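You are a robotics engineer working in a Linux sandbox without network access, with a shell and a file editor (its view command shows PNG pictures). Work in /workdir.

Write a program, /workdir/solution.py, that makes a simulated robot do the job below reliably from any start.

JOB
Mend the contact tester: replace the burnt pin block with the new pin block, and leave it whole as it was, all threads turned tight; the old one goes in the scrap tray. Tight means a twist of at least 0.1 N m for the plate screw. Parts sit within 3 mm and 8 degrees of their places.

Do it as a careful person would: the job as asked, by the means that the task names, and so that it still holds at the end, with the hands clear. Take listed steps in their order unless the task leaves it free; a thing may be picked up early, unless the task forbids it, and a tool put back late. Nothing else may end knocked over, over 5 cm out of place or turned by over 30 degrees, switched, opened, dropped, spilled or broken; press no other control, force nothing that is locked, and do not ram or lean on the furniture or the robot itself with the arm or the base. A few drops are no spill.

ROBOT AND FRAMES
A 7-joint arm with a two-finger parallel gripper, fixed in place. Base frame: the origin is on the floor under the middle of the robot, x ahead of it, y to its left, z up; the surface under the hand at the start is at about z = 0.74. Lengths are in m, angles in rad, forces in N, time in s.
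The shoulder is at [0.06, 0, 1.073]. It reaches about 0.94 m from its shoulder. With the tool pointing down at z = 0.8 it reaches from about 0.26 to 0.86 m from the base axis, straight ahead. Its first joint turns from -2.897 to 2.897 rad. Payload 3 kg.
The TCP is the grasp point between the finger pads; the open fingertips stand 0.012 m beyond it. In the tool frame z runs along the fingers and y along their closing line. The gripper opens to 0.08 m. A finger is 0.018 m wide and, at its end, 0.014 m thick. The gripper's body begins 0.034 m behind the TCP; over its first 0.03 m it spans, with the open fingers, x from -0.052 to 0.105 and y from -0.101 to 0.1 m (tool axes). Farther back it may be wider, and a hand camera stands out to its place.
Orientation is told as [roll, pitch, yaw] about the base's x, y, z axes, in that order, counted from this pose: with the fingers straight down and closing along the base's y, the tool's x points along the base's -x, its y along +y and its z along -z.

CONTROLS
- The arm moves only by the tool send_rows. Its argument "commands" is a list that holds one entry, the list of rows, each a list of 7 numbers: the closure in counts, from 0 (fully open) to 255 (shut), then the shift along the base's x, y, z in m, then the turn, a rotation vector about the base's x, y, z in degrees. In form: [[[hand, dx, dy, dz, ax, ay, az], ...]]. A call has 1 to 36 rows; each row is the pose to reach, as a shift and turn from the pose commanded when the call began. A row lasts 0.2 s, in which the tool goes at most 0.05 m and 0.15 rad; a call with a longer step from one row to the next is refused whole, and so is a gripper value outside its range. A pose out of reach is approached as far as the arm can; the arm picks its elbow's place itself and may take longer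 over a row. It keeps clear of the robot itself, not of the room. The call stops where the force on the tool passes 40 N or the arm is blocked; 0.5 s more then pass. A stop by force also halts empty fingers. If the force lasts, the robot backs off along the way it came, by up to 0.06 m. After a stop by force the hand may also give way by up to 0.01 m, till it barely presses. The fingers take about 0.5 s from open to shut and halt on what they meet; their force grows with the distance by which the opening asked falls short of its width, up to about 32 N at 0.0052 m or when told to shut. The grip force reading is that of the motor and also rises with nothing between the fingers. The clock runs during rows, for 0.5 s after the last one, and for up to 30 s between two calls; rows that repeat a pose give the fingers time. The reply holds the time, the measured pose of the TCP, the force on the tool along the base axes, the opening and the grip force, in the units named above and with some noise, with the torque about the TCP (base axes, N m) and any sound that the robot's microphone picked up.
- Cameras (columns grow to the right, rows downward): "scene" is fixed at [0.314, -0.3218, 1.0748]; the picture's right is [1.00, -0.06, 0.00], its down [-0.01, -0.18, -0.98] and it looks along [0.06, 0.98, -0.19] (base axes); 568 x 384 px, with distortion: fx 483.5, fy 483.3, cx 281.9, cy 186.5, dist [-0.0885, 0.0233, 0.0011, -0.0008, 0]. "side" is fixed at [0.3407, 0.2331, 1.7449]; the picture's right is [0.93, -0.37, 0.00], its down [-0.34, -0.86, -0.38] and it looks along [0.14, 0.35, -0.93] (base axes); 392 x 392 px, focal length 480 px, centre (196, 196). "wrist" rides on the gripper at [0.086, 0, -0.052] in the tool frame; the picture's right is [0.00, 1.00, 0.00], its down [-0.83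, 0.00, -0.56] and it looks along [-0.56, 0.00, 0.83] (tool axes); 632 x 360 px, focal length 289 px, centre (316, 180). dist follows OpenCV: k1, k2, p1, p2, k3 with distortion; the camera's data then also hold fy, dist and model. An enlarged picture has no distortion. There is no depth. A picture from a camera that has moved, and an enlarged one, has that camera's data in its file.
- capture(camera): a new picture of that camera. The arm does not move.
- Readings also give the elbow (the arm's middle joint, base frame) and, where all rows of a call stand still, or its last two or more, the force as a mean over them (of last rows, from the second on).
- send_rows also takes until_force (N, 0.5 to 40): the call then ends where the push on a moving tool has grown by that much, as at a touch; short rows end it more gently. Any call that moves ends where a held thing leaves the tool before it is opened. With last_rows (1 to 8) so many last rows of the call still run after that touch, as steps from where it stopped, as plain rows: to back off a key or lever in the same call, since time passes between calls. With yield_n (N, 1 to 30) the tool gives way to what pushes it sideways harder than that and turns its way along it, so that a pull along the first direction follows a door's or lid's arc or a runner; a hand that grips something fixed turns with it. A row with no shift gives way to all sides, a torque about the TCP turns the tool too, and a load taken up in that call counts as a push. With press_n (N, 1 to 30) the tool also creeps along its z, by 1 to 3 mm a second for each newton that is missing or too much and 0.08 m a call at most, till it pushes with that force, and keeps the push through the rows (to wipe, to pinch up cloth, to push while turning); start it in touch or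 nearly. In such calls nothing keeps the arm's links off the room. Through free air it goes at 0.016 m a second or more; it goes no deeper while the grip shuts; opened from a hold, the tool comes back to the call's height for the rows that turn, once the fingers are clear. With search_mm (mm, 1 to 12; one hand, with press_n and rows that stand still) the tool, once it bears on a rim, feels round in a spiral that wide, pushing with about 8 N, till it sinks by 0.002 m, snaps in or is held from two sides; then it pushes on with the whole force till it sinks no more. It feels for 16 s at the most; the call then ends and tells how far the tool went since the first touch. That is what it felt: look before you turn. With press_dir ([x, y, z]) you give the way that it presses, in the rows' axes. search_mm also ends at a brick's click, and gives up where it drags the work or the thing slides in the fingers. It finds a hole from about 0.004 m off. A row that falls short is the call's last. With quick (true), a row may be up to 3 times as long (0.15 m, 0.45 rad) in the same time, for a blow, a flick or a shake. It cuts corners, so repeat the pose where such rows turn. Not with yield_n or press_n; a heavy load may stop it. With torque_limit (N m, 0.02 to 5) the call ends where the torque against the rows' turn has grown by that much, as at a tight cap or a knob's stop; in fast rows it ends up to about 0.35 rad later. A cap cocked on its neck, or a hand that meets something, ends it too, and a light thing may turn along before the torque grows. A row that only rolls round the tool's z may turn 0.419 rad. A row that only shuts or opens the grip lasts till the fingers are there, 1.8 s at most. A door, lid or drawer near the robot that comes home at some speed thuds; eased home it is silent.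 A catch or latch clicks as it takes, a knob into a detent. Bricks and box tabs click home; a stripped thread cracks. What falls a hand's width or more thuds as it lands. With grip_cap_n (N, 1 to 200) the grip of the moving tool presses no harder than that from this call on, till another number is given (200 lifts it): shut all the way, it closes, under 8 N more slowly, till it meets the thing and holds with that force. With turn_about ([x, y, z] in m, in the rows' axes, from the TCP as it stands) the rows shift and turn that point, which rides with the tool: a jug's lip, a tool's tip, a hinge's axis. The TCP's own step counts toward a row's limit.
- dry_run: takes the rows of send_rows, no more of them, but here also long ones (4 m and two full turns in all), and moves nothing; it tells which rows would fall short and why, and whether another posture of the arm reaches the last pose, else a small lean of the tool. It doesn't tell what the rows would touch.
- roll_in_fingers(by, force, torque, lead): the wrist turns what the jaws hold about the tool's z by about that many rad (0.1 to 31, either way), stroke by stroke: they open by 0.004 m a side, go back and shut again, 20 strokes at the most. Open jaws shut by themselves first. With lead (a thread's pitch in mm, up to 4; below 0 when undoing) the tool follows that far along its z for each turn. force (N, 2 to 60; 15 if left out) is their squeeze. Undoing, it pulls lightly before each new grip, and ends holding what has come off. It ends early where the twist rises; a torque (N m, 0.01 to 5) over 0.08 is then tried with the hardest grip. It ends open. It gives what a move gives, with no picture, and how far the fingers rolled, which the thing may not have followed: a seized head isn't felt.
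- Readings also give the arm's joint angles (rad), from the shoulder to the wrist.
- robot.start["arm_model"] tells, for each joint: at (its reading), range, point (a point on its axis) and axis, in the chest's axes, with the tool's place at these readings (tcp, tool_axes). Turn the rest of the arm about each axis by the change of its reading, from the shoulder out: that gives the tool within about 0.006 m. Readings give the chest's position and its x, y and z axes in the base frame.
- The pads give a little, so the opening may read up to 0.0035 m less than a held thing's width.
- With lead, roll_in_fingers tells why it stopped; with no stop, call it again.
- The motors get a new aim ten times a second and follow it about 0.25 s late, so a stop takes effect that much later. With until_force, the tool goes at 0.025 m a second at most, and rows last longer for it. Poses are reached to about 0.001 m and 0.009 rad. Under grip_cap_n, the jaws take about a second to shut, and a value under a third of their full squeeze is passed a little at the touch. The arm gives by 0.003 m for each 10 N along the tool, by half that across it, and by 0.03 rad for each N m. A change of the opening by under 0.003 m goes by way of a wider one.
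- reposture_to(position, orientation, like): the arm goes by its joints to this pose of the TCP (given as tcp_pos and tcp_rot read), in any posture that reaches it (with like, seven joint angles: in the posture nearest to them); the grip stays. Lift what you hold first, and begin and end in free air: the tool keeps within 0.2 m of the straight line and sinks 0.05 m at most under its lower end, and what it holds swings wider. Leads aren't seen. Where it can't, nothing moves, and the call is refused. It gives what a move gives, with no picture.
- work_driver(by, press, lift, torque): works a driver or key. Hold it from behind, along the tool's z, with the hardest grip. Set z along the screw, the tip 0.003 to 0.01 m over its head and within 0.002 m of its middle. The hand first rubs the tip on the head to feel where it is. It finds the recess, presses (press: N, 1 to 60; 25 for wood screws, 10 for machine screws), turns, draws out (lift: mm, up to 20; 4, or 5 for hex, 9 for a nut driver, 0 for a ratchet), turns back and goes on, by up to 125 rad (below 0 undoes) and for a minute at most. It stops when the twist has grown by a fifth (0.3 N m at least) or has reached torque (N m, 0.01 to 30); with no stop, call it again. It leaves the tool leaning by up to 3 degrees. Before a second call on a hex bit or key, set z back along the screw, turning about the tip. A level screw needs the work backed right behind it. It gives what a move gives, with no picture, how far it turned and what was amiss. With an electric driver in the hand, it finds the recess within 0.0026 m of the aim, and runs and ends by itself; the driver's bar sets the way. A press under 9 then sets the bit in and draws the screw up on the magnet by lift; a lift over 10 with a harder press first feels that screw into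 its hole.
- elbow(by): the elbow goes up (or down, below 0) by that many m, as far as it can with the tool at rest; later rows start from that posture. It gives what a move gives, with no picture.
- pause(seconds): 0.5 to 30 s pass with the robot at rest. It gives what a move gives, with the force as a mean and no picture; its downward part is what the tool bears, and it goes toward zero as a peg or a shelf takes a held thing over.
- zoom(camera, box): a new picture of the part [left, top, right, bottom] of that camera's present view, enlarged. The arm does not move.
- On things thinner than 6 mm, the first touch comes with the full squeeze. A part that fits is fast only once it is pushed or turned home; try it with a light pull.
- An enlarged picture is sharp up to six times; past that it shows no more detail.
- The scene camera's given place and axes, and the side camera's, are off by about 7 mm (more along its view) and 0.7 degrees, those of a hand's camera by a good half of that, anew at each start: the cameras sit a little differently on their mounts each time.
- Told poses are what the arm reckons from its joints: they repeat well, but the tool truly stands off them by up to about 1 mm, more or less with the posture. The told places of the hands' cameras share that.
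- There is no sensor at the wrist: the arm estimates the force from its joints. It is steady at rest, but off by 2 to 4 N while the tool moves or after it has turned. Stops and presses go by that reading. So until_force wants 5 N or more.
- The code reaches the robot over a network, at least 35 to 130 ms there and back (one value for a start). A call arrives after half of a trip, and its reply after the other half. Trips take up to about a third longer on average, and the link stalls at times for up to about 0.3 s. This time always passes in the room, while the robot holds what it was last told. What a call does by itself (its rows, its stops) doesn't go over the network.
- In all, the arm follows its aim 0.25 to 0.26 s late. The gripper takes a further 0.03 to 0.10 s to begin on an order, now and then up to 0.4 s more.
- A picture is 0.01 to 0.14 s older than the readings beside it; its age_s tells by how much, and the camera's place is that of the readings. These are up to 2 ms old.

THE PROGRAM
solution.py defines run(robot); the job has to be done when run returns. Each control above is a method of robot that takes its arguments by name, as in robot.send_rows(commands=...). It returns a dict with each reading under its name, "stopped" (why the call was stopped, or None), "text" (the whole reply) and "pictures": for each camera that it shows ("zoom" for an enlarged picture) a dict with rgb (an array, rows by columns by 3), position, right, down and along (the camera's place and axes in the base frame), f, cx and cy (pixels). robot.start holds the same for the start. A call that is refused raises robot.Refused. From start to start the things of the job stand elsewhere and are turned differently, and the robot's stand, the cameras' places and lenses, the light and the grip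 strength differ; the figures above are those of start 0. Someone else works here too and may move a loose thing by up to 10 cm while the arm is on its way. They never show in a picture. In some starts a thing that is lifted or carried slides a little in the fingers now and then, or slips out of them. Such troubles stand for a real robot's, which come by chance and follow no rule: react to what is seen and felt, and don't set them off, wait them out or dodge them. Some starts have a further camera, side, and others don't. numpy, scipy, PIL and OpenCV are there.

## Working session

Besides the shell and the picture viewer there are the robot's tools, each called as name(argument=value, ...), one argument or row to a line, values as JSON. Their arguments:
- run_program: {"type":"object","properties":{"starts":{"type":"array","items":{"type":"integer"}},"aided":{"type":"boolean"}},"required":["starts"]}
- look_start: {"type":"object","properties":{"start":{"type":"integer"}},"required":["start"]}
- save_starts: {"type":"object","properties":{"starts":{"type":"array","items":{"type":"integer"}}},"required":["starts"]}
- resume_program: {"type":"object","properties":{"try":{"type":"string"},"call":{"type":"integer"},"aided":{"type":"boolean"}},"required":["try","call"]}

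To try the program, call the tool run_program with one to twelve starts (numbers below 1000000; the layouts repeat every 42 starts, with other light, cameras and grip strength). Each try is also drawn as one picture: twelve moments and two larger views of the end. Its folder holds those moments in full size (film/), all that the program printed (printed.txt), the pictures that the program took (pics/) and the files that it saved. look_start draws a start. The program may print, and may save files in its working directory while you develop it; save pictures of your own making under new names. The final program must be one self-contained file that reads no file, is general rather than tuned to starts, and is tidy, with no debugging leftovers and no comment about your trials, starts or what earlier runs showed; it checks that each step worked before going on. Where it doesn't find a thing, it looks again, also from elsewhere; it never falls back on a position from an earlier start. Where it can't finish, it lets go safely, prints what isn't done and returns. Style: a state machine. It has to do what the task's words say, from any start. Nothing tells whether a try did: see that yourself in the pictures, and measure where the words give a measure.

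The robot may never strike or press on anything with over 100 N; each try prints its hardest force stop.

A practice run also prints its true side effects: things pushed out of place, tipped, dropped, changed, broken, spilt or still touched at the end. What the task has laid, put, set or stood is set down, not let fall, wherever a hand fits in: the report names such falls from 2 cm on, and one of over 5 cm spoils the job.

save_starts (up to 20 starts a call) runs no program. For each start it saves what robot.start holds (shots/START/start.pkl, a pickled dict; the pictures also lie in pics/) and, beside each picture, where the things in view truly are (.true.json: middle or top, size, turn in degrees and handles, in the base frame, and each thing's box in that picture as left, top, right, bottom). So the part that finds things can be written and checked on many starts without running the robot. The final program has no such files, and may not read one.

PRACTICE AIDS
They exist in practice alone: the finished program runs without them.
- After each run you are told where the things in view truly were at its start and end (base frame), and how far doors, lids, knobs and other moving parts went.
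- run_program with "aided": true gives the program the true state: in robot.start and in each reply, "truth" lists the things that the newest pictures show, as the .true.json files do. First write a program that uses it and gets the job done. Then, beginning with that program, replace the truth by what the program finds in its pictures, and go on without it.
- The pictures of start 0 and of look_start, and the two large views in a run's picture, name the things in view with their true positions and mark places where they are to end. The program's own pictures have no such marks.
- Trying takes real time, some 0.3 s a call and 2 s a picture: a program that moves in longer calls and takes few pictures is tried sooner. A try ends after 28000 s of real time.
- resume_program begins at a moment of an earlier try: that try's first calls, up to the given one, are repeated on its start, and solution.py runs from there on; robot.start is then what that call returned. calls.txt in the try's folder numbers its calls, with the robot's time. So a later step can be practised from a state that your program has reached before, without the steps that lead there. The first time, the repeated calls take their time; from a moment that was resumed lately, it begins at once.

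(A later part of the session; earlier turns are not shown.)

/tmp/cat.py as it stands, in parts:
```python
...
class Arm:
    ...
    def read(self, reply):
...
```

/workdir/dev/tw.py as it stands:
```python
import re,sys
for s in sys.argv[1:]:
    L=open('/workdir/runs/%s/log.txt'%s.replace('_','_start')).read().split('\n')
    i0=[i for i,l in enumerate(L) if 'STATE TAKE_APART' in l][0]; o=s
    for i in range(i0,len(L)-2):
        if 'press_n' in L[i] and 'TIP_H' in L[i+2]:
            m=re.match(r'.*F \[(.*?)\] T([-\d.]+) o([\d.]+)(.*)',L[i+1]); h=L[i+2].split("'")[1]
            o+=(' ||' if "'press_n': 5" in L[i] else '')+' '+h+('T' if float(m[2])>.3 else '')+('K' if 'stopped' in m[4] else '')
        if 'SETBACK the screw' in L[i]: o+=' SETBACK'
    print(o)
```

```bash
cd /workdir && cat src/65_lookout.py src/70_handler.py
```

```text
# ---------------------------------------------------------------- looking for things

NARROW = 2 * MM
# Places to look from, in the bench's frame: x, y, z, the yaw and the pitch, and the fingers' gap.
FRONT = (-0.2, 0, 0.43, 0, 10, WIDEST)
BACK = (-0.14, 0, 0.43, 0, 30, NARROW)
OVERVIEWS = (BACK, FRONT, (0, -0.1, 0.38, 90, 25, NARROW), (-0.16, 0.25, 0.38, 0, 22, NARROW),
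             (-0.18, -0.25, 0.4, 0, 22, NARROW), (0, 0.12, 0.38, -75, 25, NARROW))


class Lookout:
    """Takes the camera to where it can see what is needed."""

    def __init__(self, scene, arm, eye, pilot):
        self.scene, self.arm, self.eye, self.pilot = scene, arm, eye, pilot

    def go(self, pose, gap):
        held = self.arm.held
        self.pilot.travel(self.pilot.vantage(pose, self.arm.opening if held else gap), None if held else gap)

    def overview(self, x, y, z, yaw, pitch, gap):
        self.go(self.scene.bench @ camera_pose((x, y, z), yaw * DEG, pitch * DEG), gap)
        return self.eye.wide()

    def face(self, place, yaw, pitch, distance):
        """Points the camera at a place."""
        pose = camera_pose(place, yaw, pitch)
        sight = camera_pose(place, yaw, pitch - 4 * DEG) @ CAMERA
        self.go(shift(*-distance * sight[:3, 2]) @ pose, WIDEST)

    def confirm(self, thing, pose):
        """Takes a close look at where a thing should be. Tells whether it is there."""
        view = self.eye.close(thing.box(20 * MM, pose))
        found = self.scene.refind(view, thing, pose)
        if found.support > thing.sure:
            thing.pose = found.pose
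        return found.support > thing.sure

    def views_round(self, place, span, distance):
        """Pictures of a place from three sides."""
        views = []
        for yaw in (-50 * DEG, 30 * DEG, 120 * DEG):
            self.face(place, yaw_of(self.scene.bench) + yaw, 32 * DEG, distance)
            views.append(self.eye.close(cube(place, span)))
        return views

    def measure(self, thing, pose):
        """Measures a loose part's pose in full, starting from a guess. Tells whether it is there."""
        size = thing.shape.radius
        views = self.views_round(apply(pose, thing.core), size + 10 * MM, 0.15 + size)
        support, pose = self.scene.right_way_round(views, thing, pose)
        if support < thing.sure or not self.scene.is_possible(thing, pose):
            return False
        pose = raised(pose, max(0, TABLE - thing.lowest(pose)))
        thing.pose = pose @ turn(z=np.arctan2(-pose[2, 0], pose[2, 1])) if thing.period <= DEG else pose
        return True

    def survey(self, thing, pose):
        """Measures a standing thing from above, where all its sides show; the guess may be a quarter turn off."""
        self.face(apply(pose, thing.core), yaw_of(self.scene.bench), 15 * DEG, 0.25)
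        view = self.eye.close(thing.box(25 * MM, pose))
        found = best_of(self.scene.refind(view, thing, pose @ turn(z=yaw), 15 * MM) for yaw in (0, np.pi / 2))
        thing.pose = found.pose if found.support > thing.sure else None
        return thing.pose is not None

    def hunt(self, thing, centre, span):
        found = Hunt(self.scene, self.views_round(centre, span, min(0.3, 0.14 + 2 * span)), thing).run(centre, span)
        return found.support > LIKELY and self.measure(thing, found.pose)

    def spot(self, thing, view):
        for found in self.scene.find(view, thing)[:3]:
            if self.confirm(thing, found.pose) and (self.measure if thing.holds else self.survey)(thing, thing.pose):
                return True
            thing.pose = None
        return False

    def search(self, thing):
        """Looks for a thing round its last place or from here, then from one place after another."""
        thing.lose()
        if thing.holds and thing.last_place is not None:
            near = self.hunt(thing, np.array([*thing.last_place[:2], TABLE + 0.04]), 0.1 + thing.shape.radius / 2)
        else:
            near = self.spot(thing, self.eye.wide())
        if not (near or any(self.spot(thing, self.overview(*place)) for place in OVERVIEWS)):
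            raise Setback(f"the {thing.name} is not to be seen")

    def know(self, *things):
        for thing in things:
            if thing is not None and thing.pose is None:
                self.search(thing)

    def look_over(self, thing):
        if thing.pose is None or not self.survey(thing, thing.pose):
            self.search(thing)

    def still_there(self, thing):
        """Locates a thing anew. Tells whether it was about where it was thought to be."""
        before = thing.pose
        if before is None or not self.confirm(thing, before):
            self.search(thing)
        if before is None:
            return False
        turned = yaw_of(inv(before) @ thing.pose)
        alike = thing.pose @ turn(z=wrap(turned, thing.period) - turned)
        if norm(thing.box(0, alike) - thing.box(0, before)).max() > 8 * MM:
            return False
        thing.pose = alike
        return True

    def check_hold(self):
        """Measures how the held thing sits in the fingers."""
        arm, thing = self.arm, self.arm.held
        view = self.eye.close(thing.box(12 * MM))
        freedom, screens = slack(1, 0.2, 1, 0.2, 1.5, 0.2), self.scene.bodies(thing)
        near = fit([view], thing.shape, thing.pose, freedom, screens, arm.pose)
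        pitches = spread(21 * DEG, np.clip(2 * MM / thing.shape.radius, DEG, 3 * DEG))
        offsets = grid(12 * MM, 12 * MM, MM)[:, [0, 2, 1]] @ arm.pose[:3, :3].T
        found = best_of([Fit(view.support(thing.shape, near, screens) + 0.06, near), self.scene.best_fit(
            view, thing, [arm.pose @ turn(y=pitch) @ arm.hold for pitch in pitches], offsets, MM, freedom, arm.pose)])
        if found.support > LIKELY:
            arm.hold, thing.pose = inv(arm.pose) @ found.pose, found.pose

    def free_spots(self, thing):
        """Goals on bare table, near the thing's berth or else near where it is now."""
        scene = self.scene
        view = self.overview(*FRONT)
        taken = scene.clutter(view) | (norm(chroma(view.rgb) - view.tint) > 0.15)
        ground = grid(*(thing.shape.high[:2] + 25 * MM), 4 * MM)
        places = apply(scene.bench, grid(0.08, 0.3, 0.02) - [0.19, 0, 0])
        berth = apply(scene.bench, (*scene.berths[thing], 0)) if thing in scene.berths else place_of(thing.pose)

        def is_free(pose):
            pixels = view.project(apply(pose, ground))
            return (view.shows(pixels).all() and not taken[view.index(pixels)].any()
                    and norm((place_of(pose) - SHOULDER)[:2]) > 0.3 and scene.gaps(thing, pose).min() > 0.045)

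        nearest = sorted(places, key=lambda place: norm(place - berth))
        spots = list(islice(filter(is_free, (flat(x, y, TABLE, yaw_of(scene.base.pose)) for x, y, _ in nearest)), 4))
        if not spots:
            raise Setback(f"there is no free place for the {thing.name}")
        yaws = np.arange(0, 2 * np.pi, np.pi / 4 if thing.shape.radius < 0.05 else np.pi)
        rests = sorted(thing.rests + thing.leans, key=tilt_of)
        goals = [(0.05 * rank + 3 * tilt_of(rest), spot @ turn(z=yaw) @ rest)
                 for rest, (rank, spot), yaw in product(rests, enumerate(spots), yaws)]
        # What stays lying is best set upright later if its top points to the left.
        return [(cost + 1 - goal[:3, 2] @ scene.bench[:3, 1], goal) for cost, goal in goals]

    def find_screw(self, side):
        """Looks for a fallen screw on either half of the tester, its own first, and then on the table."""
        screw = self.scene.screw
        for x in (side * 0.05, -side * 0.05):
            if self.hunt(screw, apply(self.scene.base.pose, (x, 0, NEST_Z * MM)), 0.055) and abs(screw.pose[2, 2]) < 0.5:
                return
        screw.pose = screw.last_place = None
        self.search(screw)

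    def screw_head(self, side, pitch, offsets, freedom):
        """Looks at a pitch for a screw's head. Gives its offset from its seat, or None."""
        seat = self.scene.screw_seat(side)
        for yaw in (0, 30 * DEG):
            self.face(place_of(seat), yaw_of(self.scene.bench) + yaw, pitch, 0.16)
            offset = self.scene.screw_offset(self.eye.close(cube(place_of(seat), 20 * MM)), side, offsets, freedom)
            if offset is not None:
                return offset
        return None

    def screw_lift(self, side):
        """How far a screw's head stands above the nest plate."""
        offsets = np.array(list(product([0], spread(2, 0.25), np.arange(-1, 11, 0.25)))) * MM
        offset = self.screw_head(side, 60 * DEG, offsets, slack(0.25, 1, 1))
        if offset is None:
            raise Setback("a plate screw is not to be seen")
        return offset[2]

    def screw_stray(self, side):
        """How far aside a loose screw's head stands; infinite if the screw is gone."""
        offsets = grid(9 * MM, 9 * MM, 0.5 * MM) + [0, 0, SCREW_TRAVEL * MM]
        offset = self.screw_head(side, 15 * DEG, offsets, slack(1, 1))
        return np.inf if offset is None else norm(offset[:2])


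# ---------------------------------------------------------------- picking and placing

class Handler:
    """Takes things up and sets them down. Goals are (cost, pose) pairs; the cheapest is preferred."""

    SHORT = 9 * MM  # how far short of a flat place a thing that is held askew may touch down

    def __init__(self, scene, arm, pilot, lookout):
        self.scene, self.arm, self.pilot, self.lookout = scene, arm, pilot, lookout
        self.width = None

    def take(self, thing, goals, rough=False):
        self.seize(thing, goals, rough)
        self.lift(HOVER, level=tilt_of(thing.pose) < 25 * DEG)

    def seize(self, thing, goals, rough=False):
        """Takes hold of a thing in a way that suits one of the goals."""
        for _ in range(4):
            grasp = self.pilot.choose_grasp(thing, goals, rough)
            self.pilot.travel(raised(thing.pose @ grasp.approach, HOVER), grasp.opening)
            if self.lookout.still_there(thing):
                self.close_on(thing, grasp, grasp.opening)
                return
        raise Setback(f"the {thing.name} does not stay in one place")

    def close_on(self, thing, grasp, opening):
        arm, target = self.arm, thing.pose @ grasp.approach
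        self.pilot.travel(raised(target, HOVER), opening)
        if not arm.feel(target) and arm.miss(target) > 2.5 * MM:
            raise Setback(f"the fingers met something on their way to the {thing.name}")
        arm.grip(grasp.width - 7 * MM)
        if not -4 * MM < arm.opening - grasp.width < (5 if grasp.manner.askew else 2) * MM:
            arm.grip(opening)
            raise Setback(f"the fingers did not close on the {thing.name}")
        error = inv(arm.pose) @ target
        arm.held, self.width = thing, grasp.width
        arm.hold = shift(error[0, 3], 0, error[2, 3]) @ turn(y=rotvec(error)[1]) @ inv(grasp.hold)
        arm.reckon(arm.pose)

    def lift(self, height, level=False):
        """Lifts the hand; on the way it can set the held thing level."""
        arm, top = self.arm, raised(self.arm.aim, height)
        if level:
            even = flat(*place_of(top @ arm.hold), yaw_of(arm.held.pose)) @ inv(arm.hold)
            top = even if in_reach(even) else top
        force, loose = 14 if arm.held else 22, between(arm.aim, top, [min(1, 3 * MM / height)])[0]
        if not (arm.feel(loose, force) and arm.feel(top, force, creep=0)):
            raise Setback("something holds the hand down")

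    def bring(self, site, goals):
        """Carries the held thing to over one of the goals, which are given in the site's frame."""
        arm = self.arm
        # Fingertips that have slid down past its foot have to let go of it a little higher.
        goals = goals + [(cost + 3, raised(goal, 2 * MM)) for cost, goal in goals]
        for _ in range(4):
            frame = np.eye(4) if site is None else site.pose
            _, index, opening = self.pilot.choose_goal(arm.held, inv(arm.hold), self.width,
                                                       [(cost, frame @ goal) for cost, goal in goals])
            if index is None:
                raise Awkward(arm.held)
            self.pilot.travel(raised(frame @ goals[index][1] @ inv(arm.hold), HOVER))
            if site in (None, self.scene.base):
                return frame @ goals[index][1], opening
            if self.lookout.still_there(site):
                return site.pose @ goals[index][1], opening
        raise Setback(f"the {site.name} does not stay in one place")

    def lower(self, goal, depth):
        """Lowers the held thing to a goal; over the last depth it slides onto or into something."""
        arm = self.arm
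        for x, y in [(0, 0), (1.2, 0), (-1.2, 0), (0, 1.2), (0, -1.2)]:
            self.lookout.check_hold()
            hand = goal @ inv(arm.hold)
            hand = shift(*apply(turn(z=hand_yaw(hand)), [x * MM, y * MM, 0])) @ hand
            above = raised(hand, depth + 4 * MM if depth else self.SHORT)
            self.pilot.travel(raised(hand, max(arm.pose[2, 3], above[2, 3]) - hand[2, 3]))
            if arm.feel(above, creep=0):
                arm.settle(above)
                if self.sink(hand, depth):
                    return
            self.lift(max(above[2, 3] - arm.pose[2, 3], 0) + 6 * MM)
        raise Setback(f"the {arm.held.name} does not go down to its place")

    def sink(self, hand, depth):
        """Goes down to a pose, past any snags in small circles. Tells whether it got there."""
        arm, end = self.arm, raised(hand, -1.5 * MM)
        arm.feel(end, 8, creep=depth + 8 * MM)
        left, before = arm.pose[2, 3] - hand[2, 3], np.inf
        while 1.8 * MM < left < min(before - MM, depth + MM):
            turns = enumerate(np.arange(left, 0, -0.4 * MM))
            arm.send([shift(*apply(turn(z=row * 60 * DEG), (MM, 0, height))) @ hand for row, height in turns],
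                     until_force=15)
            arm.feel(end, 8, creep=depth + 8 * MM)
            left, before = arm.pose[2, 3] - hand[2, 3], left
        return left < (1.8 * MM if depth else self.SHORT)

    def rock(self, thing, poses):
        """Takes a thing through some poses close by, and sets it down in the last one."""
        self.seize(thing, [(0.0, poses[-1])])
        for pose in poses[:-1]:
            self.arm.feel(pose @ inv(self.arm.hold), 12, creep=10 * MM)
        self.sink(poses[-1] @ inv(self.arm.hold), 5 * MM)
        self.let_go(self.width + 14 * MM)

    def let_go(self, opening):
        self.arm.held = None
        self.arm.grip(opening)
        self.lift(HOVER)

    def put(self, thing, site, goals, depth):
        """Moves a thing to one of the goals, which it gives back."""
        self.lookout.know(site, thing)
        if self.arm.held is not thing:
            self.take(thing, [(cost, goal if site is None else site.pose @ goal) for cost, goal in goals],
                      rough=site is None)
        goal, opening = self.bring(site, goals)
        self.lower(goal, depth)
        self.let_go(opening)
        return goal

    def move(self, thing, site, goals, depth=0.0):
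        """Moves a thing to one of the goals. Tells whether it is then seen to lie there."""
        thing.pose = goal = self.put(thing, site, goals, depth)
        return self.lookout.still_there(thing) and (not depth or norm(place_of(thing.pose) - place_of(goal)) < 2.5 * MM)

    def park(self, thing):
        """Moves a thing to a free place on the table. Tells whether it is then seen to lie there."""
        self.lookout.know(thing)
        return self.move(thing, None, self.lookout.free_spots(thing))

    def unload(self):
        """Sets the held thing, if there is one, down on whatever is under it."""
        arm = self.arm
        if arm.held:
            arm.feel(raised(arm.pose, TABLE - arm.held.lowest(arm.held.pose)), 8, creep=0.1)
            self.let_go(self.width + 8 * MM)
```

```bash
cd /workdir && cat src/80_driver.py
```

```text
# ---------------------------------------------------------------- the electric driver

class Screwdriver:
    """Works the electric driver, which runs while it is pressed down.

    A bar through its nose sets the way it turns: with the red end pushed in it undoes, with the
    green end pushed in it drives in. The green end points along the driver's x.
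    """

    TOUCH, RUN, TIGHT = 5, 14, 0.3
    RECESS, SEATED = 2.6 * MM, 2.5 * MM
    DEPTH = (RACK_TOP - RACK_FLOOR) * MM

    def __init__(self, scene, arm, eye, pilot, lookout, handler):
        self.scene, self.arm, self.eye = scene, arm, eye
        self.pilot, self.lookout, self.handler = pilot, lookout, handler
        self.thing = scene.driver
        self.bar_out = self.first_yaw = None

    def upright(self, yaw):
        return flat(*apply(self.scene.rack.pose, (0, 0, RACK_FLOOR * MM)), yaw)

    def outward(self):
        """The yaw, square to the rack, at which the red end faces the robot."""
        rack = self.scene.rack.pose
        return bearing_of(place_of(rack)) + wrap(yaw_of(rack) - bearing_of(place_of(rack)), np.pi / 2)

    def locate(self):
        """Measures how the driver stands in its rack, and which end of its bar stands out."""
        scene, thing, views = self.scene, self.thing, []
        for yaw in (30 * DEG, -30 * DEG):
            self.lookout.face(apply(thing.pose, (0, 0, 0.125)), self.outward() + yaw, 58 * DEG, 0.25)
            views.append(self.eye.wide())
        rack = best_of(scene.refind(view, scene.rack, scene.rack.pose) for view in views)
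        if rack.support < SURE:
            raise Setback("the driver rack is not where it was")
        scene.rack.pose = fit(views, RACK, rack.pose, ON_TABLE, scene.bodies(scene.rack))
        pivot = shift(*apply(scene.rack.pose, (0, 0, 0.04)))
        freedom = slack(1.5, 1.5, 0.3, 2, 2, 4)
        poses = [pivot @ turn(*lean) @ inv(pivot) @ self.upright(yaw_of(thing.pose))
                 for lean in grid(5 * DEG, 5 * DEG, DEG)]
        for yaws in ([0], spread(45 * DEG, 5 * DEG)):
            found = scene.best_fit(views[-1], thing, [pose @ turn(z=yaw) for pose, yaw in product(poses, yaws)],
                                   np.zeros((1, 3)), 3 * MM, freedom, pivot)
            if found.support > SURE + 0.15:
                break
        if found.support < SURE:
            thing.lose()
            raise Setback("the electric driver is not in its rack")
        thing.pose = fit(views, DRIVER, found.pose, freedom, scene.bodies(thing), pivot, (12, 8, 5, 3, 2))
        self.read_bar(views)
        if self.first_yaw is None:
            self.first_yaw = yaw_of(thing.pose)

    def read_bar(self, views):
        thing = self.thing
        quarters = round(wrap(self.outward() - yaw_of(thing.pose)) / (np.pi / 2))
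        away = thing.pose @ turn(z=quarters * np.pi / 2)
        self.bar_out = None
        if abs(wrap(yaw_of(away) - self.outward())) > 15 * DEG:
            return
        inner, outer = (np.median([chroma(view.rgb[view.index(view.project(apply(away, (-x * MM, y * MM, BAR_Z * MM))))])
                                   for view, y in product(views, (-1, 0, 1))], axis=0)[0] - self.eye.tint[0]
                        for x in (BAR_IN - 1, BAR_OUT - 1))
        if not -0.35 < inner < 0.6:
            near, far = ("red", "green") if inner > 0 else ("green", "red")
            thing.pose = away if near == "red" else away @ turn(z=np.pi)
            self.bar_out = near if outer / inner > 0.65 else far
        elif quarters % 2 == 0:
            thing.pose = away @ turn(z=np.pi / 2)

    def in_rack(self, yaw):
        """Goals in the rack; the nearer to the yaw, the cheaper."""
        return [(8 * abs(short), self.upright(yaw + short)) for short in sorted(spread(np.pi, 7.5 * DEG), key=abs)]

    def grip(self, goals):
        grasp = self.pilot.choose_grasp(self.thing, goals)
        self.handler.close_on(self.thing, grasp, grasp.opening + 10 * MM)

    def choose(self, goals):
        index = self.pilot.choose_goal(self.thing, inv(self.arm.hold), self.handler.width, goals)[1]
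        if index is None:
            raise Setback("the hand cannot bring the electric driver to its place")
        return goals[index][1]

    def set_down(self, yaw):
        """With the shaft in the rack, turns the driver toward a yaw as far as it can and lets go."""
        arm, goal = self.arm, self.choose(self.in_rack(yaw))
        for pose in (self.upright(yaw_of(self.thing.pose)), goal):
            if not arm.feel(raised(pose, 6 * MM) @ inv(arm.hold), 12, creep=0):
                raise Setback("the electric driver catches in its rack")
        arm.feel(raised(goal, 0.5 * MM) @ inv(arm.hold), 8, creep=7 * MM)
        arm.send([raised(arm.pose, MM)] * 2)
        self.handler.let_go(WIDEST)

    def turn_to(self, yaw):
        """Turns the driver in its rack, in as many strokes as the arm's reach calls for."""
        self.put_back(yaw)
        for _ in range(8):
            self.locate()
            if abs(wrap(yaw_of(self.thing.pose) - yaw)) < 9 * DEG:
                return
            self.grip(self.in_rack(yaw))
            self.set_down(yaw)
        raise Setback("the electric driver does not stay turned in its rack")

    def push_in(self, colour):
        """Pushes one end of the bar in with the shut fingers."""
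        for reach in (31, 29, 29, None):
            self.turn_to(self.outward() + (colour == "green") * np.pi)
            if self.bar_out not in (colour, None):
                return
            if reach is None:
                raise Setback(f"the {colour} end of the driver's bar does not go in")
            yaw = yaw_of(self.thing.pose) + (colour == "green") * np.pi
            frame = self.upright(yaw)
            _, y, z = apply(inv(frame) @ self.thing.pose, (0, 0, (BAR_Z - 1) * MM))
            away, near, home = (frame @ hand_pose((-x * MM, y, z), 0, 55 * DEG) for x in (75, 56, reach))
            self.pilot.travel(away, 0.0)
            self.arm.settle(near)
            self.arm.feel(home, 8, creep=12 * MM)
            self.arm.follow([away], 0.05)

    def over_screw(self, side):
        """Goals with the tip on the head of a tight screw."""
        head = apply(self.scene.base.pose, (side * POST_X * MM, 0, (SCREW_Z + SCREW_HEAD) * MM))
        return [(0.0, flat(*head, yaw)) for yaw in self.outward() + spread(np.pi, 15 * DEG)]

    def take(self, colour):
        """Takes the driver out of its rack, with that end of its bar pushed in."""
        if self.arm.held is not self.thing:
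            self.push_in(colour)
            self.grip([(0.0, raised(self.thing.pose, 0.02))])
        if self.in_hole():
            start = raised(self.upright(yaw_of(self.thing.pose)), 6 * MM)
            if not self.arm.feel(start @ inv(self.arm.hold), 12):
                raise Setback("the electric driver catches in its rack")
            self.handler.lift(self.DEPTH + 8 * MM)

    def in_hole(self):
        tip = apply(inv(self.scene.rack.pose), place_of(self.thing.pose))
        return norm(tip[:2]) < 10 * MM and tip[2] < (RACK_TOP - 10) * MM and tilt_of(self.thing.pose) < 12 * DEG

    def put_back(self, yaw):
        """Stands the driver in its rack, wherever it is now."""
        arm, thing = self.arm, self.thing
        self.lookout.know(thing)
        if not self.in_hole():
            goals = [(0.0, raised(goal, 0.02)) for _, goal in self.in_rack(yaw)]
            if arm.held is not thing:
                self.handler.take(thing, goals)
            goal = self.choose(goals)
            self.pilot.travel(raised(goal, HOVER) @ inv(arm.hold))
            self.handler.lower(raised(goal, self.DEPTH - 0.035), 0.015)
        if arm.held is thing:
            self.set_down(yaw)

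    def engage(self, side, lift, attempt):
        """Sets the bit on a screw; later attempts try round the first. Gives the tight head's top."""
        arm = self.arm
        x, y = [(0, 0), (0, 0), (1.5, 0), (-1.5, 0), (0, 1.5), (0, -1.5)][attempt % 6]
        goal = self.choose(self.over_screw(side)) @ shift(x * MM, y * MM)
        self.pilot.travel(raised(goal, 0.025) @ inv(arm.hold))
        self.lookout.check_hold()
        arm.settle(raised(goal, (SCREW_TRAVEL + 4) * MM) @ inv(arm.hold))
        arm.feel(raised(goal, lift + MM) @ inv(arm.hold), 8, creep=10 * MM)
        arm.press(self.TOUCH, 6)
        return goal

    def tip_height(self, goal):
        """How far the screw's head stands up, if the bit is in its recess."""
        return self.thing.pose[2, 3] - goal[2, 3] + self.RECESS

    def ease_off(self):
        self.arm.send([raised(self.arm.aim, 4 * MM)] * 2)

    def undo(self, side, lift, attempt):
        arm, goal = self.arm, self.engage(side, lift, attempt)
        heights = [self.tip_height(goal)]
        while len(heights) < 12 and (len(heights) < 3 or abs(heights[-1] - heights[-2]) > 0.15 * MM):
            arm.press(self.RUN, 5)
            heights.append(self.tip_height(goal))
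        self.ease_off()
        self.handler.lift(5 * MM)
        arm.follow([drawn_in(raised(arm.pose, MM), 12 * MM)], 0.02)
        self.handler.lift(15 * MM)
        if heights[-1] < (SCREW_TRAVEL - 2) * MM:
            raise Setback("the screw did not come up")

    def tighten(self, side, lift, attempt):
        """Drives a screw down till it has twice been so tight that the bit climbed out.

        The bit then kicks, or shoves the driver up in the fingers, or stays at one height, or twists the hand.
        """
        arm, goal = self.arm, self.engage(side, lift, attempt)
        height, climbs = self.tip_height(goal), 0
        for _ in range(12):
            before, kicked = height, not arm.press(self.RUN, 5)
            height = self.tip_height(goal)
            halted = height > before - 0.2 * MM
            if height < self.SEATED:
                climbs += bool(kicked or height < -self.SEATED or halted or arm.twist > self.TIGHT)
            if climbs == 2 or halted and height > self.SEATED:
                break
        self.ease_off()
        self.handler.lift(25 * MM)
        if climbs < 2:
            raise Setback("the screw did not come tight" if height < self.SEATED else "the screw did not go down")


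class Rake:
    """Uses the held driver's tip to push a part that the fingers cannot get at."""

    def __init__(self, scene, arm, pilot, handler):
        self.scene, self.arm, self.pilot, self.handler = scene, arm, pilot, handler

    def ways_out(self, part, frame):
        """Shifts along a frame's axes after which the part could be taken, the short ones first."""
        for way in sorted(grid(0.08, 0.08, 0.01), key=lambda way: np.abs(way).sum())[1:]:
            pose = shift(*frame[:3, :3] @ way) @ part.pose
            if self.scene.gaps(part, pose).min() > 6 * MM and self.pilot.can_take(part, pose, rough=True):
                yield way

    def strokes(self, part):
        """Pushes toward open ground, each as the tip's start and the part's travel."""
        middle, size = part.middle(), max(part.shape.radius, 20 * MM)
        level = next(axis for axis in part.pose[:3, :3].T if abs(axis[2]) < 0.6)
        frame = flat(*middle[:2], part.lowest(part.pose) + 4 * MM, np.arctan2(level[1], level[0]))
        half = np.abs(apply(inv(frame), part.box(0))).max(0)
        holes = [apply(part.pose, (*hole, part.core[2])) for hole in sorted(part.shape.holes, key=norm)
                 if abs(part.pose[2, 2]) > 0.6]
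        for way in self.ways_out(part, frame):
            for leg in sorted(np.diag(np.clip(way, -size, size))[way != 0], key=norm, reverse=True):
                travel = frame[:3, :3] @ leg
                if all(self.scene.gaps(part, shift(*travel * share) @ part.pose).min() > 0 for share in (0.3, 0.6, 1)):
                    for start in [apply(frame, -unit(leg) * (half + 7 * MM)), *holes]:
                        yield start, travel

    def hand_for(self, part, tip, travel):
        """A hand pose from which the tip can make a stroke, if there is one."""
        for lean, yaw in product(np.arange(0, 35, 10) * DEG, spread(np.pi, 30 * DEG)):
            hand = flat(*tip, bearing_of(tip)) @ turn(y=-lean) @ turn(z=yaw) @ inv(self.arm.hold)
            poses = [raised(shift(*travel * share) @ hand, height) for share, height in product((0, 0.5, 1), (0, HOVER))]
            if all(in_reach(pose, 10 * MM) and self.pilot.leeway(pose, self.arm.opening, part) > MM for pose in poses):
                return hand
        return None

    def push(self, part):
        arm = self.arm
        for tip, travel in self.strokes(part):
            stroke = travel + 4 * MM * unit(travel)
            hand = self.hand_for(part, tip, stroke)
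            if hand is not None:
                self.pilot.travel(raised(hand, HOVER))
                arm.feel(hand, 8, creep=25 * MM)
                part.pose = shift(*travel) @ part.pose
                arm.feel(shift(*stroke) @ arm.aim, 10, creep=20 * MM)
                self.handler.lift(HOVER)
                return
        raise Setback(f"there is no way to get at the {part.name}")
```

```bash
cd /workdir && cat src/90_job.py; cat dev/wrap.py
```

```text
# ---------------------------------------------------------------- the job

class State(Enum):
    """The job's states in their order, then the detours. Each is run by Job's method of that name."""

    FIND_TESTER = "find the tester"
    MAP_TABLE = "find the tools and the tray"
    CALIBRATE = "measure the tester closely"
    FIND_NEW_BLOCK = "find the new pin block"
    UNDO_SCREWS = "undo the plate screws"
    STOW_DRIVER = "stand the driver in its rack"
    CHECK_LOOSE = "see that the screws are loose"
    SET_TO_DRIVE = "set the driver to drive in"
    TAKE_APART = "take off the nest plate, the spacers and the keeper plate"
    SCRAP_BURNT_BLOCK = "put the burnt pin block in the scrap tray"
    PUT_TOGETHER = "fit the new pin block, the keeper plate, the spacers and the nest plate"
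    CHECK_SCREWS = "see that the screws stand in their threads"
    TIGHTEN_SCREWS = "tighten the plate screws"
    RETURN_DRIVER = "put the driver back as it stood"
    INSPECT = "inspect the work"
    DONE = "done"
    RAKE_PART = "push a part out into the open"
    STOW_RAKE = "put the driver away and look at the pushed part"
    TURN_PART = "set a part down the right way"
    FETCH_SCREW = "put a fallen screw back into the nest plate"
    RIGHT_SCREWS = "let leaning screws hang straight again"


STAGES = list(State)[:list(State).index(State.DONE)]


class Job:
    """The state machine. A state gives the next one; after a setback it is entered again."""

    TRIES, MOST_STEPS = 6, 70
    SIDES = (1, -1)

    def __init__(self, robot):
        self.robot = robot
        self.scene = scene = Scene()
        self.arm = arm = Arm(robot)
        self.eye = Eye(robot, arm)
        self.pilot = Pilot(scene, arm)
        self.lookout = Lookout(scene, arm, self.eye, self.pilot)
        self.handler = Handler(scene, arm, self.pilot, self.lookout)
        self.driver = Screwdriver(scene, arm, self.eye, self.pilot, self.lookout, self.handler)
        self.rake = Rake(scene, arm, self.pilot, self.handler)
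        self.views = []
        self.stage, self.awkward, self.setbacks = State.FIND_TESTER, None, 0
        self.lifts = dict.fromkeys(self.SIDES, 0.0)
        self.to_undo, self.to_tighten, self.amiss = list(self.SIDES), list(self.SIDES), []
        self.to_remove = [scene.nest, *scene.spacers, scene.keeper]
        self.to_fit = [scene.fresh, scene.keeper, *scene.spacers, scene.nest]

    def run(self):
        state = self.stage
        for _ in range(self.MOST_STEPS):
            state = self.step(state)
            if state is State.DONE:
                print("The contact tester is mended.")
                return
            if self.setbacks == self.TRIES:
                break
        self.give_up()

    def step(self, state):
        if state in STAGES:
            self.stage = state
        try:
            if self.setbacks:
                self.back_off()
            state, self.setbacks = getattr(self, state.name.lower())(), 0
        except (Setback, self.robot.Refused) as trouble:
            print(f"Trying to {state.value}: {trouble}.")
            self.setbacks += 1
            if isinstance(trouble, Awkward) and trouble.thing is not self.scene.driver:
                self.awkward = trouble.thing
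                handy = state in STAGES and self.pilot.can_take(self.awkward, self.awkward.pose, rough=True)
                return State.TURN_PART if handy else State.RAKE_PART
        return state

    def back_off(self):
        if self.pilot.leeway(self.arm.pose, self.arm.opening) < 3 * MM:
            self.arm.feel(raised(self.arm.pose, HOVER), 12, creep=0)

    def put_away(self):
        if self.arm.held is self.scene.driver:
            self.driver.put_back(self.driver.first_yaw)
        elif self.arm.held:
            self.handler.park(self.arm.held)

    def give_up(self):
        """Lets go as safely as it can, and tells what is left undone."""
        for way in (self.back_off, self.put_away, self.handler.unload):
            with suppress(Setback, self.robot.Refused):
                way()
        print("Not done:", "; ".join(state.value for state in STAGES[STAGES.index(self.stage):]) + ".")

    def measure_lifts(self):
        self.lifts = {side: self.lookout.screw_lift(side) for side in self.SIDES}

    def is_scrapped(self):
        x, y, z = np.abs(apply(inv(self.scene.tray.pose), self.scene.burnt.middle())) / MM
        return x < 35 and y < 28 and z < 24

    def align(self, view, reaches, sideways=0):
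        """Fits the tester and the camera's mount to all the pictures so far.

        The mount may give sideways only once there are pictures from different sides.
        """
        self.views.append(view)
        self.scene.set_tester(fit(self.views, WHOLE_TESTER, self.scene.base.pose, slack(20, 20, 3, 0, 0, 5),
                                  reaches=reaches, mount=slack(sideways, 5, 5, 0.6, 0.6, 0.6)))
        self.eye.mount = inv(view.told) @ view.pose

    def start_afresh(self):
        self.lookout.overview(*FRONT)
        self.eye.mount = np.eye(4)
        for thing in self.scene.things:
            thing.pose = None
        return State.FIND_TESTER

    # The states

    def find_tester(self):
        tester = Thing("tester", WHOLE_TESTER, "blue", core=(0, 0, SCREW_Z))
        blue = self.eye.coloured_places(tester.colour, TABLE + tester.core[2])
        bearing = bearing_of(np.median([*blue[norm(blue - SHOULDER) < REACH], place_of(self.arm.pose)], axis=0))
        place = apply(flat(*SHOULDER, bearing), (0.45 - 0.02 * self.setbacks, 0, 0.11))
        for yaw, pitch in [(0, 28), (35, 40), (-35, 40), (75, 45), (-75, 45)]:
            self.lookout.go(camera_pose(place, bearing + yaw * DEG, pitch * DEG), WIDEST)
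            view = self.eye.wide()
            found = best_of(self.scene.find(view, tester, slack(10, 10, 8, 0, 0, 6)))
            if found.support > SURE:
                self.scene.set_tester(found.pose)
                self.views = [view]
                return State.MAP_TABLE
        raise Setback("the tester is not to be seen")

    def map_table(self):
        scene = self.scene
        front = self.lookout.overview(*FRONT)
        self.align(front, (12, 8, 5, 3, 2))
        bare = front.project(apply(scene.bench, grid(0.1, 0.3, 0.02) - [0.2, 0, 0]))
        self.eye.tint = chroma(np.median(front.rgb[front.index(bare)], axis=0))
        for place in OVERVIEWS:
            self.align(self.lookout.overview(*place), (12, 8, 5, 3, 2))
            if scene.rack.pose is None:
                scene.rack.pose = scene.find_twice(self.views, scene.rack, Thing("rack", FULL_RACK, "red", core=(0, 0, 172)))
            if scene.rack.pose is not None:
                scene.driver.pose = self.driver.upright(self.driver.outward())
                for thing in (scene.tray, scene.leaflet, scene.stand):
                    if thing.pose is None:
                        thing.pose = scene.find_twice(self.views, thing)
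                if scene.leaflet.pose is not None:
                    break
        if scene.rack.pose is None:
            raise Setback("the electric driver is not to be seen")
        return State.CALIBRATE

    def calibrate(self):
        scene = self.scene
        if self.setbacks:
            return self.start_afresh()
        for yaw, pitch, distance in [(-50, 34, 0.18), (0, 59, 0.19), (0, 34, 0.16), (90, 15, 0.18), (125, 34, 0.19)]:
            middle = apply(scene.base.pose, (0, 0, POST_TOP * MM))
            self.lookout.face(middle, yaw_of(scene.bench) + yaw * DEG, pitch * DEG, distance)
            self.align(self.eye.close(scene.nest.box(10 * MM)), (24, 16, 10, 6, 3, 2), sideways=5)
        supports = [view.support(WHOLE_TESTER, scene.base.pose, ()) for view in self.views[1:]]
        if np.median(supports) < SURE or min(supports) < LIKELY:
            raise Setback("the pictures of the tester do not agree")
        return State.FIND_NEW_BLOCK

    def find_new_block(self):
        scene = self.scene
        self.lookout.look_over(scene.tray)
        view = self.lookout.overview(*BACK)
        for thing in (scene.rack, scene.leaflet, scene.stand):
            found = NO_FIT if thing.pose is None else scene.refind(view, thing, thing.pose)
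            if found.support > LIKELY:
                thing.pose = found.pose
        scene.driver.pose = self.driver.upright(self.driver.outward())
        self.lookout.search(scene.fresh)
        return State.UNDO_SCREWS

    def undo_screws(self):
        side = self.to_undo[0]
        self.driver.take("red")
        self.driver.undo(side, self.lifts[side], self.setbacks)
        self.to_undo.pop(0)
        return State.UNDO_SCREWS if self.to_undo else State.STOW_DRIVER

    def stow_driver(self):
        self.driver.put_back(self.driver.outward() + np.pi)
        return State.CHECK_LOOSE

    def check_loose(self):
        self.measure_lifts()
        self.to_undo = [side for side in self.SIDES if self.lifts[side] < (SCREW_TRAVEL - 1.2) * MM]
        return State.UNDO_SCREWS if self.to_undo else State.SET_TO_DRIVE

    def set_to_drive(self):
        self.driver.push_in("green")
        return State.TAKE_APART

    def take_apart(self):
        part = self.to_remove[0]
        if not self.handler.park(part):
            raise Setback(f"the {part.name} is not where it was set down")
        self.to_remove.pop(0)
        return State.TAKE_APART if self.to_remove else State.SCRAP_BURNT_BLOCK

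    def scrap_burnt_block(self):
        burnt, tray = self.scene.burnt, self.scene.tray
        goals = [(3 * tilt_of(rest), flat(0, 0, TRAY_FLOOR * MM, yaw * DEG) @ rest)
                 for rest, yaw in product(burnt.rests, range(0, 360, 30))]
        try:
            self.handler.move(burnt, tray, goals)
        except Awkward:
            if not self.is_scrapped():
                raise
        if not self.is_scrapped():
            raise Setback("the burnt pin block is not in the tray")
        return State.PUT_TOGETHER if self.to_fit else State.INSPECT

    def put_together(self):
        scene, part = self.scene, self.to_fit[0]
        seat = scene.seats[part]
        ways_up = [seat, part.reversals(seat)[0]] if part in scene.spacers else [seat]
        goals = [(0.0, way @ turn(z=yaw)) for way in ways_up
                 for yaw in np.arange(0, 359 * DEG, max(part.period, 45 * DEG))]
        depth = 6 * MM if part is scene.fresh else (POST_TOP + 6 * (part is scene.nest)) * MM - seat[2, 3]
        if not self.handler.move(part, scene.base, goals, depth):
            raise Setback(f"the {part.name} does not sit in its place")
        self.to_fit.pop(0)
        return State.PUT_TOGETHER if self.to_fit else State.CHECK_SCREWS

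    def check_screws(self):
        strays = {side: self.lookout.screw_stray(side) for side in self.SIDES}
        self.amiss = [side for side in self.SIDES if strays[side] == np.inf]
        if self.amiss:
            return State.FETCH_SCREW
        self.amiss = [side for side in self.SIDES if strays[side] > 2.2 * MM]
        if not self.amiss:
            self.measure_lifts()
            self.amiss = [side for side in self.SIDES if self.lifts[side] > (SCREW_TRAVEL + 2.8) * MM]
        return State.RIGHT_SCREWS if self.amiss else State.TIGHTEN_SCREWS

    def tighten_screws(self):
        side = self.to_tighten[0]
        self.driver.take("green")
        self.driver.tighten(side, self.lifts[side], self.setbacks)
        self.to_tighten.pop(0)
        return State.TIGHTEN_SCREWS if self.to_tighten else State.RETURN_DRIVER

    def return_driver(self):
        self.driver.turn_to(self.driver.first_yaw)
        return State.INSPECT

    def inspect(self):
        scene = self.scene
        self.measure_lifts()
        self.to_tighten = [side for side in self.SIDES if self.lifts[side] > 1.2 * MM]
        if self.to_tighten:
            return State.TIGHTEN_SCREWS
        self.lookout.look_over(scene.tray)
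        self.lookout.still_there(scene.burnt)
        if not self.is_scrapped():
            return State.SCRAP_BURNT_BLOCK
        self.lookout.overview(*FRONT)
        return State.DONE

    def rake_part(self):
        self.driver.take("green")
        self.rake.push(self.awkward)
        return State.STOW_RAKE

    def stow_rake(self):
        self.driver.put_back(self.driver.outward() + np.pi)
        if not self.lookout.measure(self.awkward, self.awkward.pose):
            self.awkward.lose()
        return self.stage

    def turn_part(self):
        self.handler.park(self.awkward)
        return self.stage

    def fetch_screw(self):
        scene, screw = self.scene, self.scene.screw
        seat = shift(self.amiss[0] * POST_X * MM, 0, (SCREW_Z + SCREW_TRAVEL - SHANK) * MM)
        if screw.pose is None:
            self.lookout.find_screw(self.amiss[0])
        goals = [(0.1 * height, raised(seat, height * MM) @ turn(z=yaw))
                 for height, yaw in product((3.5, 6, 8.5), spread(np.pi, 15 * DEG))]
        self.handler.put(screw, scene.base, goals, 12 * MM)
        screw.lose()
        return self.stage

    def right_screws(self):
        """Lifts the nest plate only as far as a screw that its thread already holds allows."""
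        nest = self.scene.nest
        seat = self.scene.base.pose @ self.scene.seats[nest]
        right, left = (13 * MM if side in self.amiss else 5 * MM for side in self.SIDES)
        tipped = raised(seat, (left + right) / 2) @ turn(y=(left - right) / (2 * POST_X * MM))
        if self.setbacks:
            self.to_fit = [nest]
            return State.PUT_TOGETHER
        self.handler.rock(nest, [raised(seat, 4.5 * MM), tipped, raised(seat, 4.5 * MM), seat])
        return self.stage


def run(robot):
    Job(robot).run()


# ======== dev wrapper
import time, pickle, traceback, os
np.set_printoptions(precision=1, suppress=True, linewidth=250)
_L = open('log.txt', 'w'); _J = [None]; _N = [0]; _T = [0]; _C = [0]; _TR = [None]
def _log(*a): print('%6.1f' % _T[0], *a, file=_L, flush=True)
def _rel(p):
    b = _J[0].scene.base.pose if _J[0] else None
    return p if b is None else inv(b) @ p
def _p(p):
    if p is None: return 'None'
    q = _rel(p); y = yaw_of(q); return '%s y%.1f l%s' % (place_of(q) / MM, y / DEG, rotvec(q @ turn(z=-y))[:2] / DEG)
def _wrap(cls, name):
    def deco(f):
        old = getattr(cls, name); setattr(cls, name, lambda s, *a, **k: f(old, s, *a, **k))
    return deco
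@_wrap(Arm, 'read')
def _(old, s, r):
    old(s, r); _T[0] = r['time_s']
    _log('   ', _p(s.pose @ DOWN), 'F', s.force, 'T%.2f o%.1f' % (s.twist, s.opening / MM), r.get('heard') or '', (s.stopped or '')[:150])
@_wrap(Arm, 'send')
def _(old, s, poses, **k):
    _log('  >', _p(poses[-1] @ DOWN), len(poses), k or '', 'gap%.0f' % (s.gap / MM))
    if _T[0] > LIMIT: raise SystemError('too long')
    return old(s, poses, **k)
class _R:
    def __init__(s, r): s.r = r
    def __getattr__(s, n): return getattr(s.r, n)
    def capture(s, **k): r = s.r.capture(**k); _TR[0] = r.get('truth'); return r
    def zoom(s, **k): r = s.r.zoom(**k); _TR[0] = r.get('truth'); return r
@_wrap(Eye, 'develop')
def _(old, s, pic):
    v = old(s, pic); _N[0] += 1; v.n = _N[0]; sc = _J[0].scene
    pickle.dump(dict(picture=pic, mount=s.mount, tint=s.tint, opening=s.arm.opening, truth=_TR[0], hold=s.arm.hold, held=s.arm.held and s.arm.held.name,
                     poses={t.name: t.pose for t in sc.things}), open('v%03d.pkl' % v.n, 'wb'))
    _log('PIC', v.n, 'f%.0f' % v.focal, 'bias', (place_of(s.arm.pose) - place_of(s.arm.told)) / MM); return v
@_wrap(Scene, 'best_fit')
def _(old, s, v, th, *a, **k):
    f = old(s, v, th, *a, **k); _log('FIT', v.n, th.name, '%.2f' % f.support, _p(f.pose)); return f
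@_wrap(Lookout, 'check_hold')
def _(old, s, *a):
    h = s.arm.hold; r = old(s, *a); d = s.arm.hold @ inv(h)
    _log('HOLD', s.arm.held.name, place_of(d) / MM, rotvec(d) / DEG, 'origin', (place_of(s.arm.hold) - place_of(h)) / MM); return r
def _trace(cls, name, show=lambda s, r: r):
    @_wrap(cls, name)
    def _(old, s, *a, **k):
        t = time.process_time(); r = old(s, *a, **k); _log(name.upper(), show(s, r), 'cpu%.1f' % (time.process_time() - t)); return r
_trace(Lookout, 'screw_head', lambda s, r: r is not None and s.scene.base.pose[:3, :3].T @ r / MM)
_trace(Screwdriver, 'locate', lambda s, r: (_p(s.thing.pose), s.bar_out, _p(s.scene.rack.pose)))
_trace(Screwdriver, 'tip_height', lambda s, r: ('%.2f' % (r / MM), _p(s.thing.pose), s.arm.twist))
_trace(Pilot, 'choose_grasp', lambda s, r: (place_of(r.hold) / MM, yaw_of(r.hold @ DOWN) // DEG, tilt_of(r.hold @ DOWN) // DEG, 'w%.0f p%.0f a%.0f k%.0f' % (r.width / MM, r.manner.play / MM, r.manner.aside / MM, r.manner.askew / DEG)))
_trace(Handler, 'lower', lambda s, r: (s.arm.held.name, _p(s.arm.held.pose)))
for _s in set(State) - {State.DONE}: _trace(Job, _s.name.lower(), lambda s, r: '=> STATE ' + r.name)
_si = Setback.__init__
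def _init(s, *a): _log('SETBACK', *a); _si(s, *a)
Setback.__init__ = _init
LIMIT = 2500
def run(robot):
    t = time.time(); _J[0] = j = Job(_R(robot))
    try: j.run()
    except Exception: print(traceback.format_exc()[-900:])
    print('sim %.0f real %.0f cpu %.0f pics %d' % (_T[0], time.time() - t, time.process_time(), _N[0]))
_trace(Hunt, 'run', lambda s, r: ('HUNT %.2f' % r.support, _p(r.pose)))
_trace(Scene, 'right_way_round', lambda s, r: ('%.2f' % r.support, _p(r.pose)))
```

```bash
cd /workdir && ls; ls runs 2>/dev/null | tail -14; python dev/tw.py 038_74 038_75 038_76 038_77 038_78 038_79 038_80 038_81 038_84 038_85 038_86 038_87
```

```text
L
M
build.sh
dev
mont.py
pics
runs
shots
solution.py
src
start0
summ.py
037_start39
037_start4
038_start74
038_start75
038_start76
038_start77
038_start78
038_start79
038_start80
038_start81
038_start84
038_start85
038_start86
038_start87
038_74 || 7.79 6.29 4.19 2.59 0.89 -0.00T 0.09 || 6.76 5.06 2.86 0.86T 0.68
038_75 || 6.07 4.06 1.86 -0.64T -1.55 -3.25T || 5.80 3.50 1.20 -0.70 -1.51K -2.50 -3.59K
038_76 || 6.01 4.21 1.72 -0.39 -3.79 -6.29T || 6.11 4.31 1.91 -0.29 -2.09 -5.09 -5.19K
038_77 || 7.18 5.68 3.58 1.38 0.38 -2.52 -3.42 || 7.31 6.01 3.91 1.71 -0.79T -1.39 -4.09T
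038_78 || 5.74 3.74 1.54 -0.87 -2.27T -3.87 || 6.48 5.18 3.19 1.28 -1.02 -3.42 -4.92
038_79 || 6.72 5.42 3.02 0.52 -0.18 -0.48K -2.28 -3.37T || 7.04 5.44 2.84 0.14T 0.64K
038_80 || 7.17 5.87 3.67 1.47 -0.23 0.17 -0.93 -0.23 || 7.31 5.51 2.82 0.41 0.93 0.03 -0.07
038_81 || 7.64 5.94 3.54 1.54 -0.15 -1.05 -1.75T -2.75 || 8.23 6.83 4.53 2.33 0.75 0.86 -0.44 -0.44
038_84 || 8.03 6.33 4.63 1.82 -0.58 -2.18 -5.78 -7.08 || 8.73 7.24 4.84 2.63 0.83T 1.54K
038_85 || 7.17 5.37 2.77 -0.33 -1.33 -3.93 -4.83 || 6.77 5.87 3.87 1.87 -0.43 -2.43K -1.83K
038_86 || 7.28 6.57 3.87 1.87 0.57 -1.53T -2.93 || 6.38 5.08 3.18 0.38 -0.82T -1.72 -3.62T
038_87 || 6.50 4.60 2.50 0.30 0.30 -1.00 -1.90T || 6.40 4.70 2.40 0.20 -0.70T -0.20
```

```bash
cd /workdir && awk 'length>120 {print FILENAME":"FNR": "length}' src/*.py; cat src/*.py > /tmp/all.py; python -m pyflakes /tmp/all.py 2>&1 | head; python -m pycodestyle --max-line-length=120 /tmp/all.py 2>&1 | head -30
python - <<'E'
import ast,re,collections
src=open('/tmp/all.py').read()
t=ast.parse(src)
names=set()
for n in ast.walk(t):
    if isinstance(n,(ast.FunctionDef,ast.ClassDef)): names.add(n.name)
    elif isinstance(n,ast.Name) and isinstance(n.ctx,ast.Store): names.add(n.id)
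    elif isinstance(n,ast.Attribute) and isinstance(n.ctx,ast.Store): names.add(n.attr)
    elif isinstance(n,ast.alias): names.add(n.asname or n.name)
    elif isinstance(n,ast.arg): names.add(n.arg)
for n in sorted(names):
    if len(re.findall(r'\b'+n+r'\b',src))<2: print('once',n)
E
grep -n '"green"\|"gold"\|"brown"' /tmp/all.py; cat dev/ed.py; cat L; cat M
```

```text
src/30_view.py:108: 122
src/30_view.py:109: 121
src/50_scene.py:227: 122
src/65_lookout.py:152: 121
src/80_driver.py:62: 121
src/80_driver.py:243: 121
src/90_job.py:149: 125
python3.13: No module named pyflakes
python3.13: No module named pycodestyle
once calibrate
once check_loose
once check_screws
once clock
once fetch_screw
once find_new_block
once find_tester
once map_table
once moved_to
once put_together
once rake_part
once return_driver
once right_screws
once scrap_burnt_block
once set_to_drive
once stow_driver
once stow_rake
once take_apart
once tighten_screws
once turn_part
once undo_screws
441:    "green": (-4.0, -0.4, 0.0, 3.0),
442:    "gold": (0.04, 0.42, 0.3, 4.0),
443:    "brown": (0.1, 0.42, 0.08, 0.8),
859:        self.spacers = [Thing(f"{which} spacer", SPACER, "gold", 1, SPACER_HOLDS, (UPRIGHT, ON_END), ROCKING)
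868:        self.rack = Thing("driver rack", RACK, "brown")
1617:            near, far = ("red", "green") if inner > 0 else ("green", "red")
1661:            self.turn_to(self.outward() + (colour == "green") * np.pi)
1666:            yaw = yaw_of(self.thing.pose) + (colour == "green") * np.pi
2016:        self.driver.push_in("green")
2064:        self.driver.take("green")
2087:        self.driver.take("green")
def sub(p,*pairs):
    import glob
    p=glob.glob('/workdir/src/'+p+'*')[0]; s=open(p).read()
    for a,b in pairs:
        assert s.count(a)==1,(p,a,s.count(a)); s=s.replace(a,b)
    open(p,'w').write(s)
def cut(p,a,b,new):
    import glob
    p=glob.glob('/workdir/src/'+p+'*')[0]; s=open(p).read()
    assert s.count(a)==1,(a,s.count(a)); i=s.index(a); j=s.index(b,i+1) if b else len(s)
    open(p,'w').write(s[:i]+new+s[j:])
#!/bin/bash
# L 017_4 [pattern] : event lines of a run's log
grep -E '^ *[0-9.]+ [A-Z]' /workdir/runs/${1/_/_start}/log.txt | grep -v PIC | grep -E "${2:-.}" | sed -E 's/ +/ /g; s/np.float64//g; s/ cpu0.*//' | cut -c1-150
#!/bin/bash
# M 017_4 t0 t1 : all lines in a time range
awk -v a=$2 -v b=$3 '$1>=a && $1<=b' /workdir/runs/${1/_/_start}/log.txt | grep -E "${4:-.}" | sed -E 's/ +/ /g; s/np.float64//g; s/ cpu0.*//; s/stopped in row ([0-9]+): the force on the tool changed.*/TOUCH\1/; s/until_force/uf/' | cut -c1-150
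```

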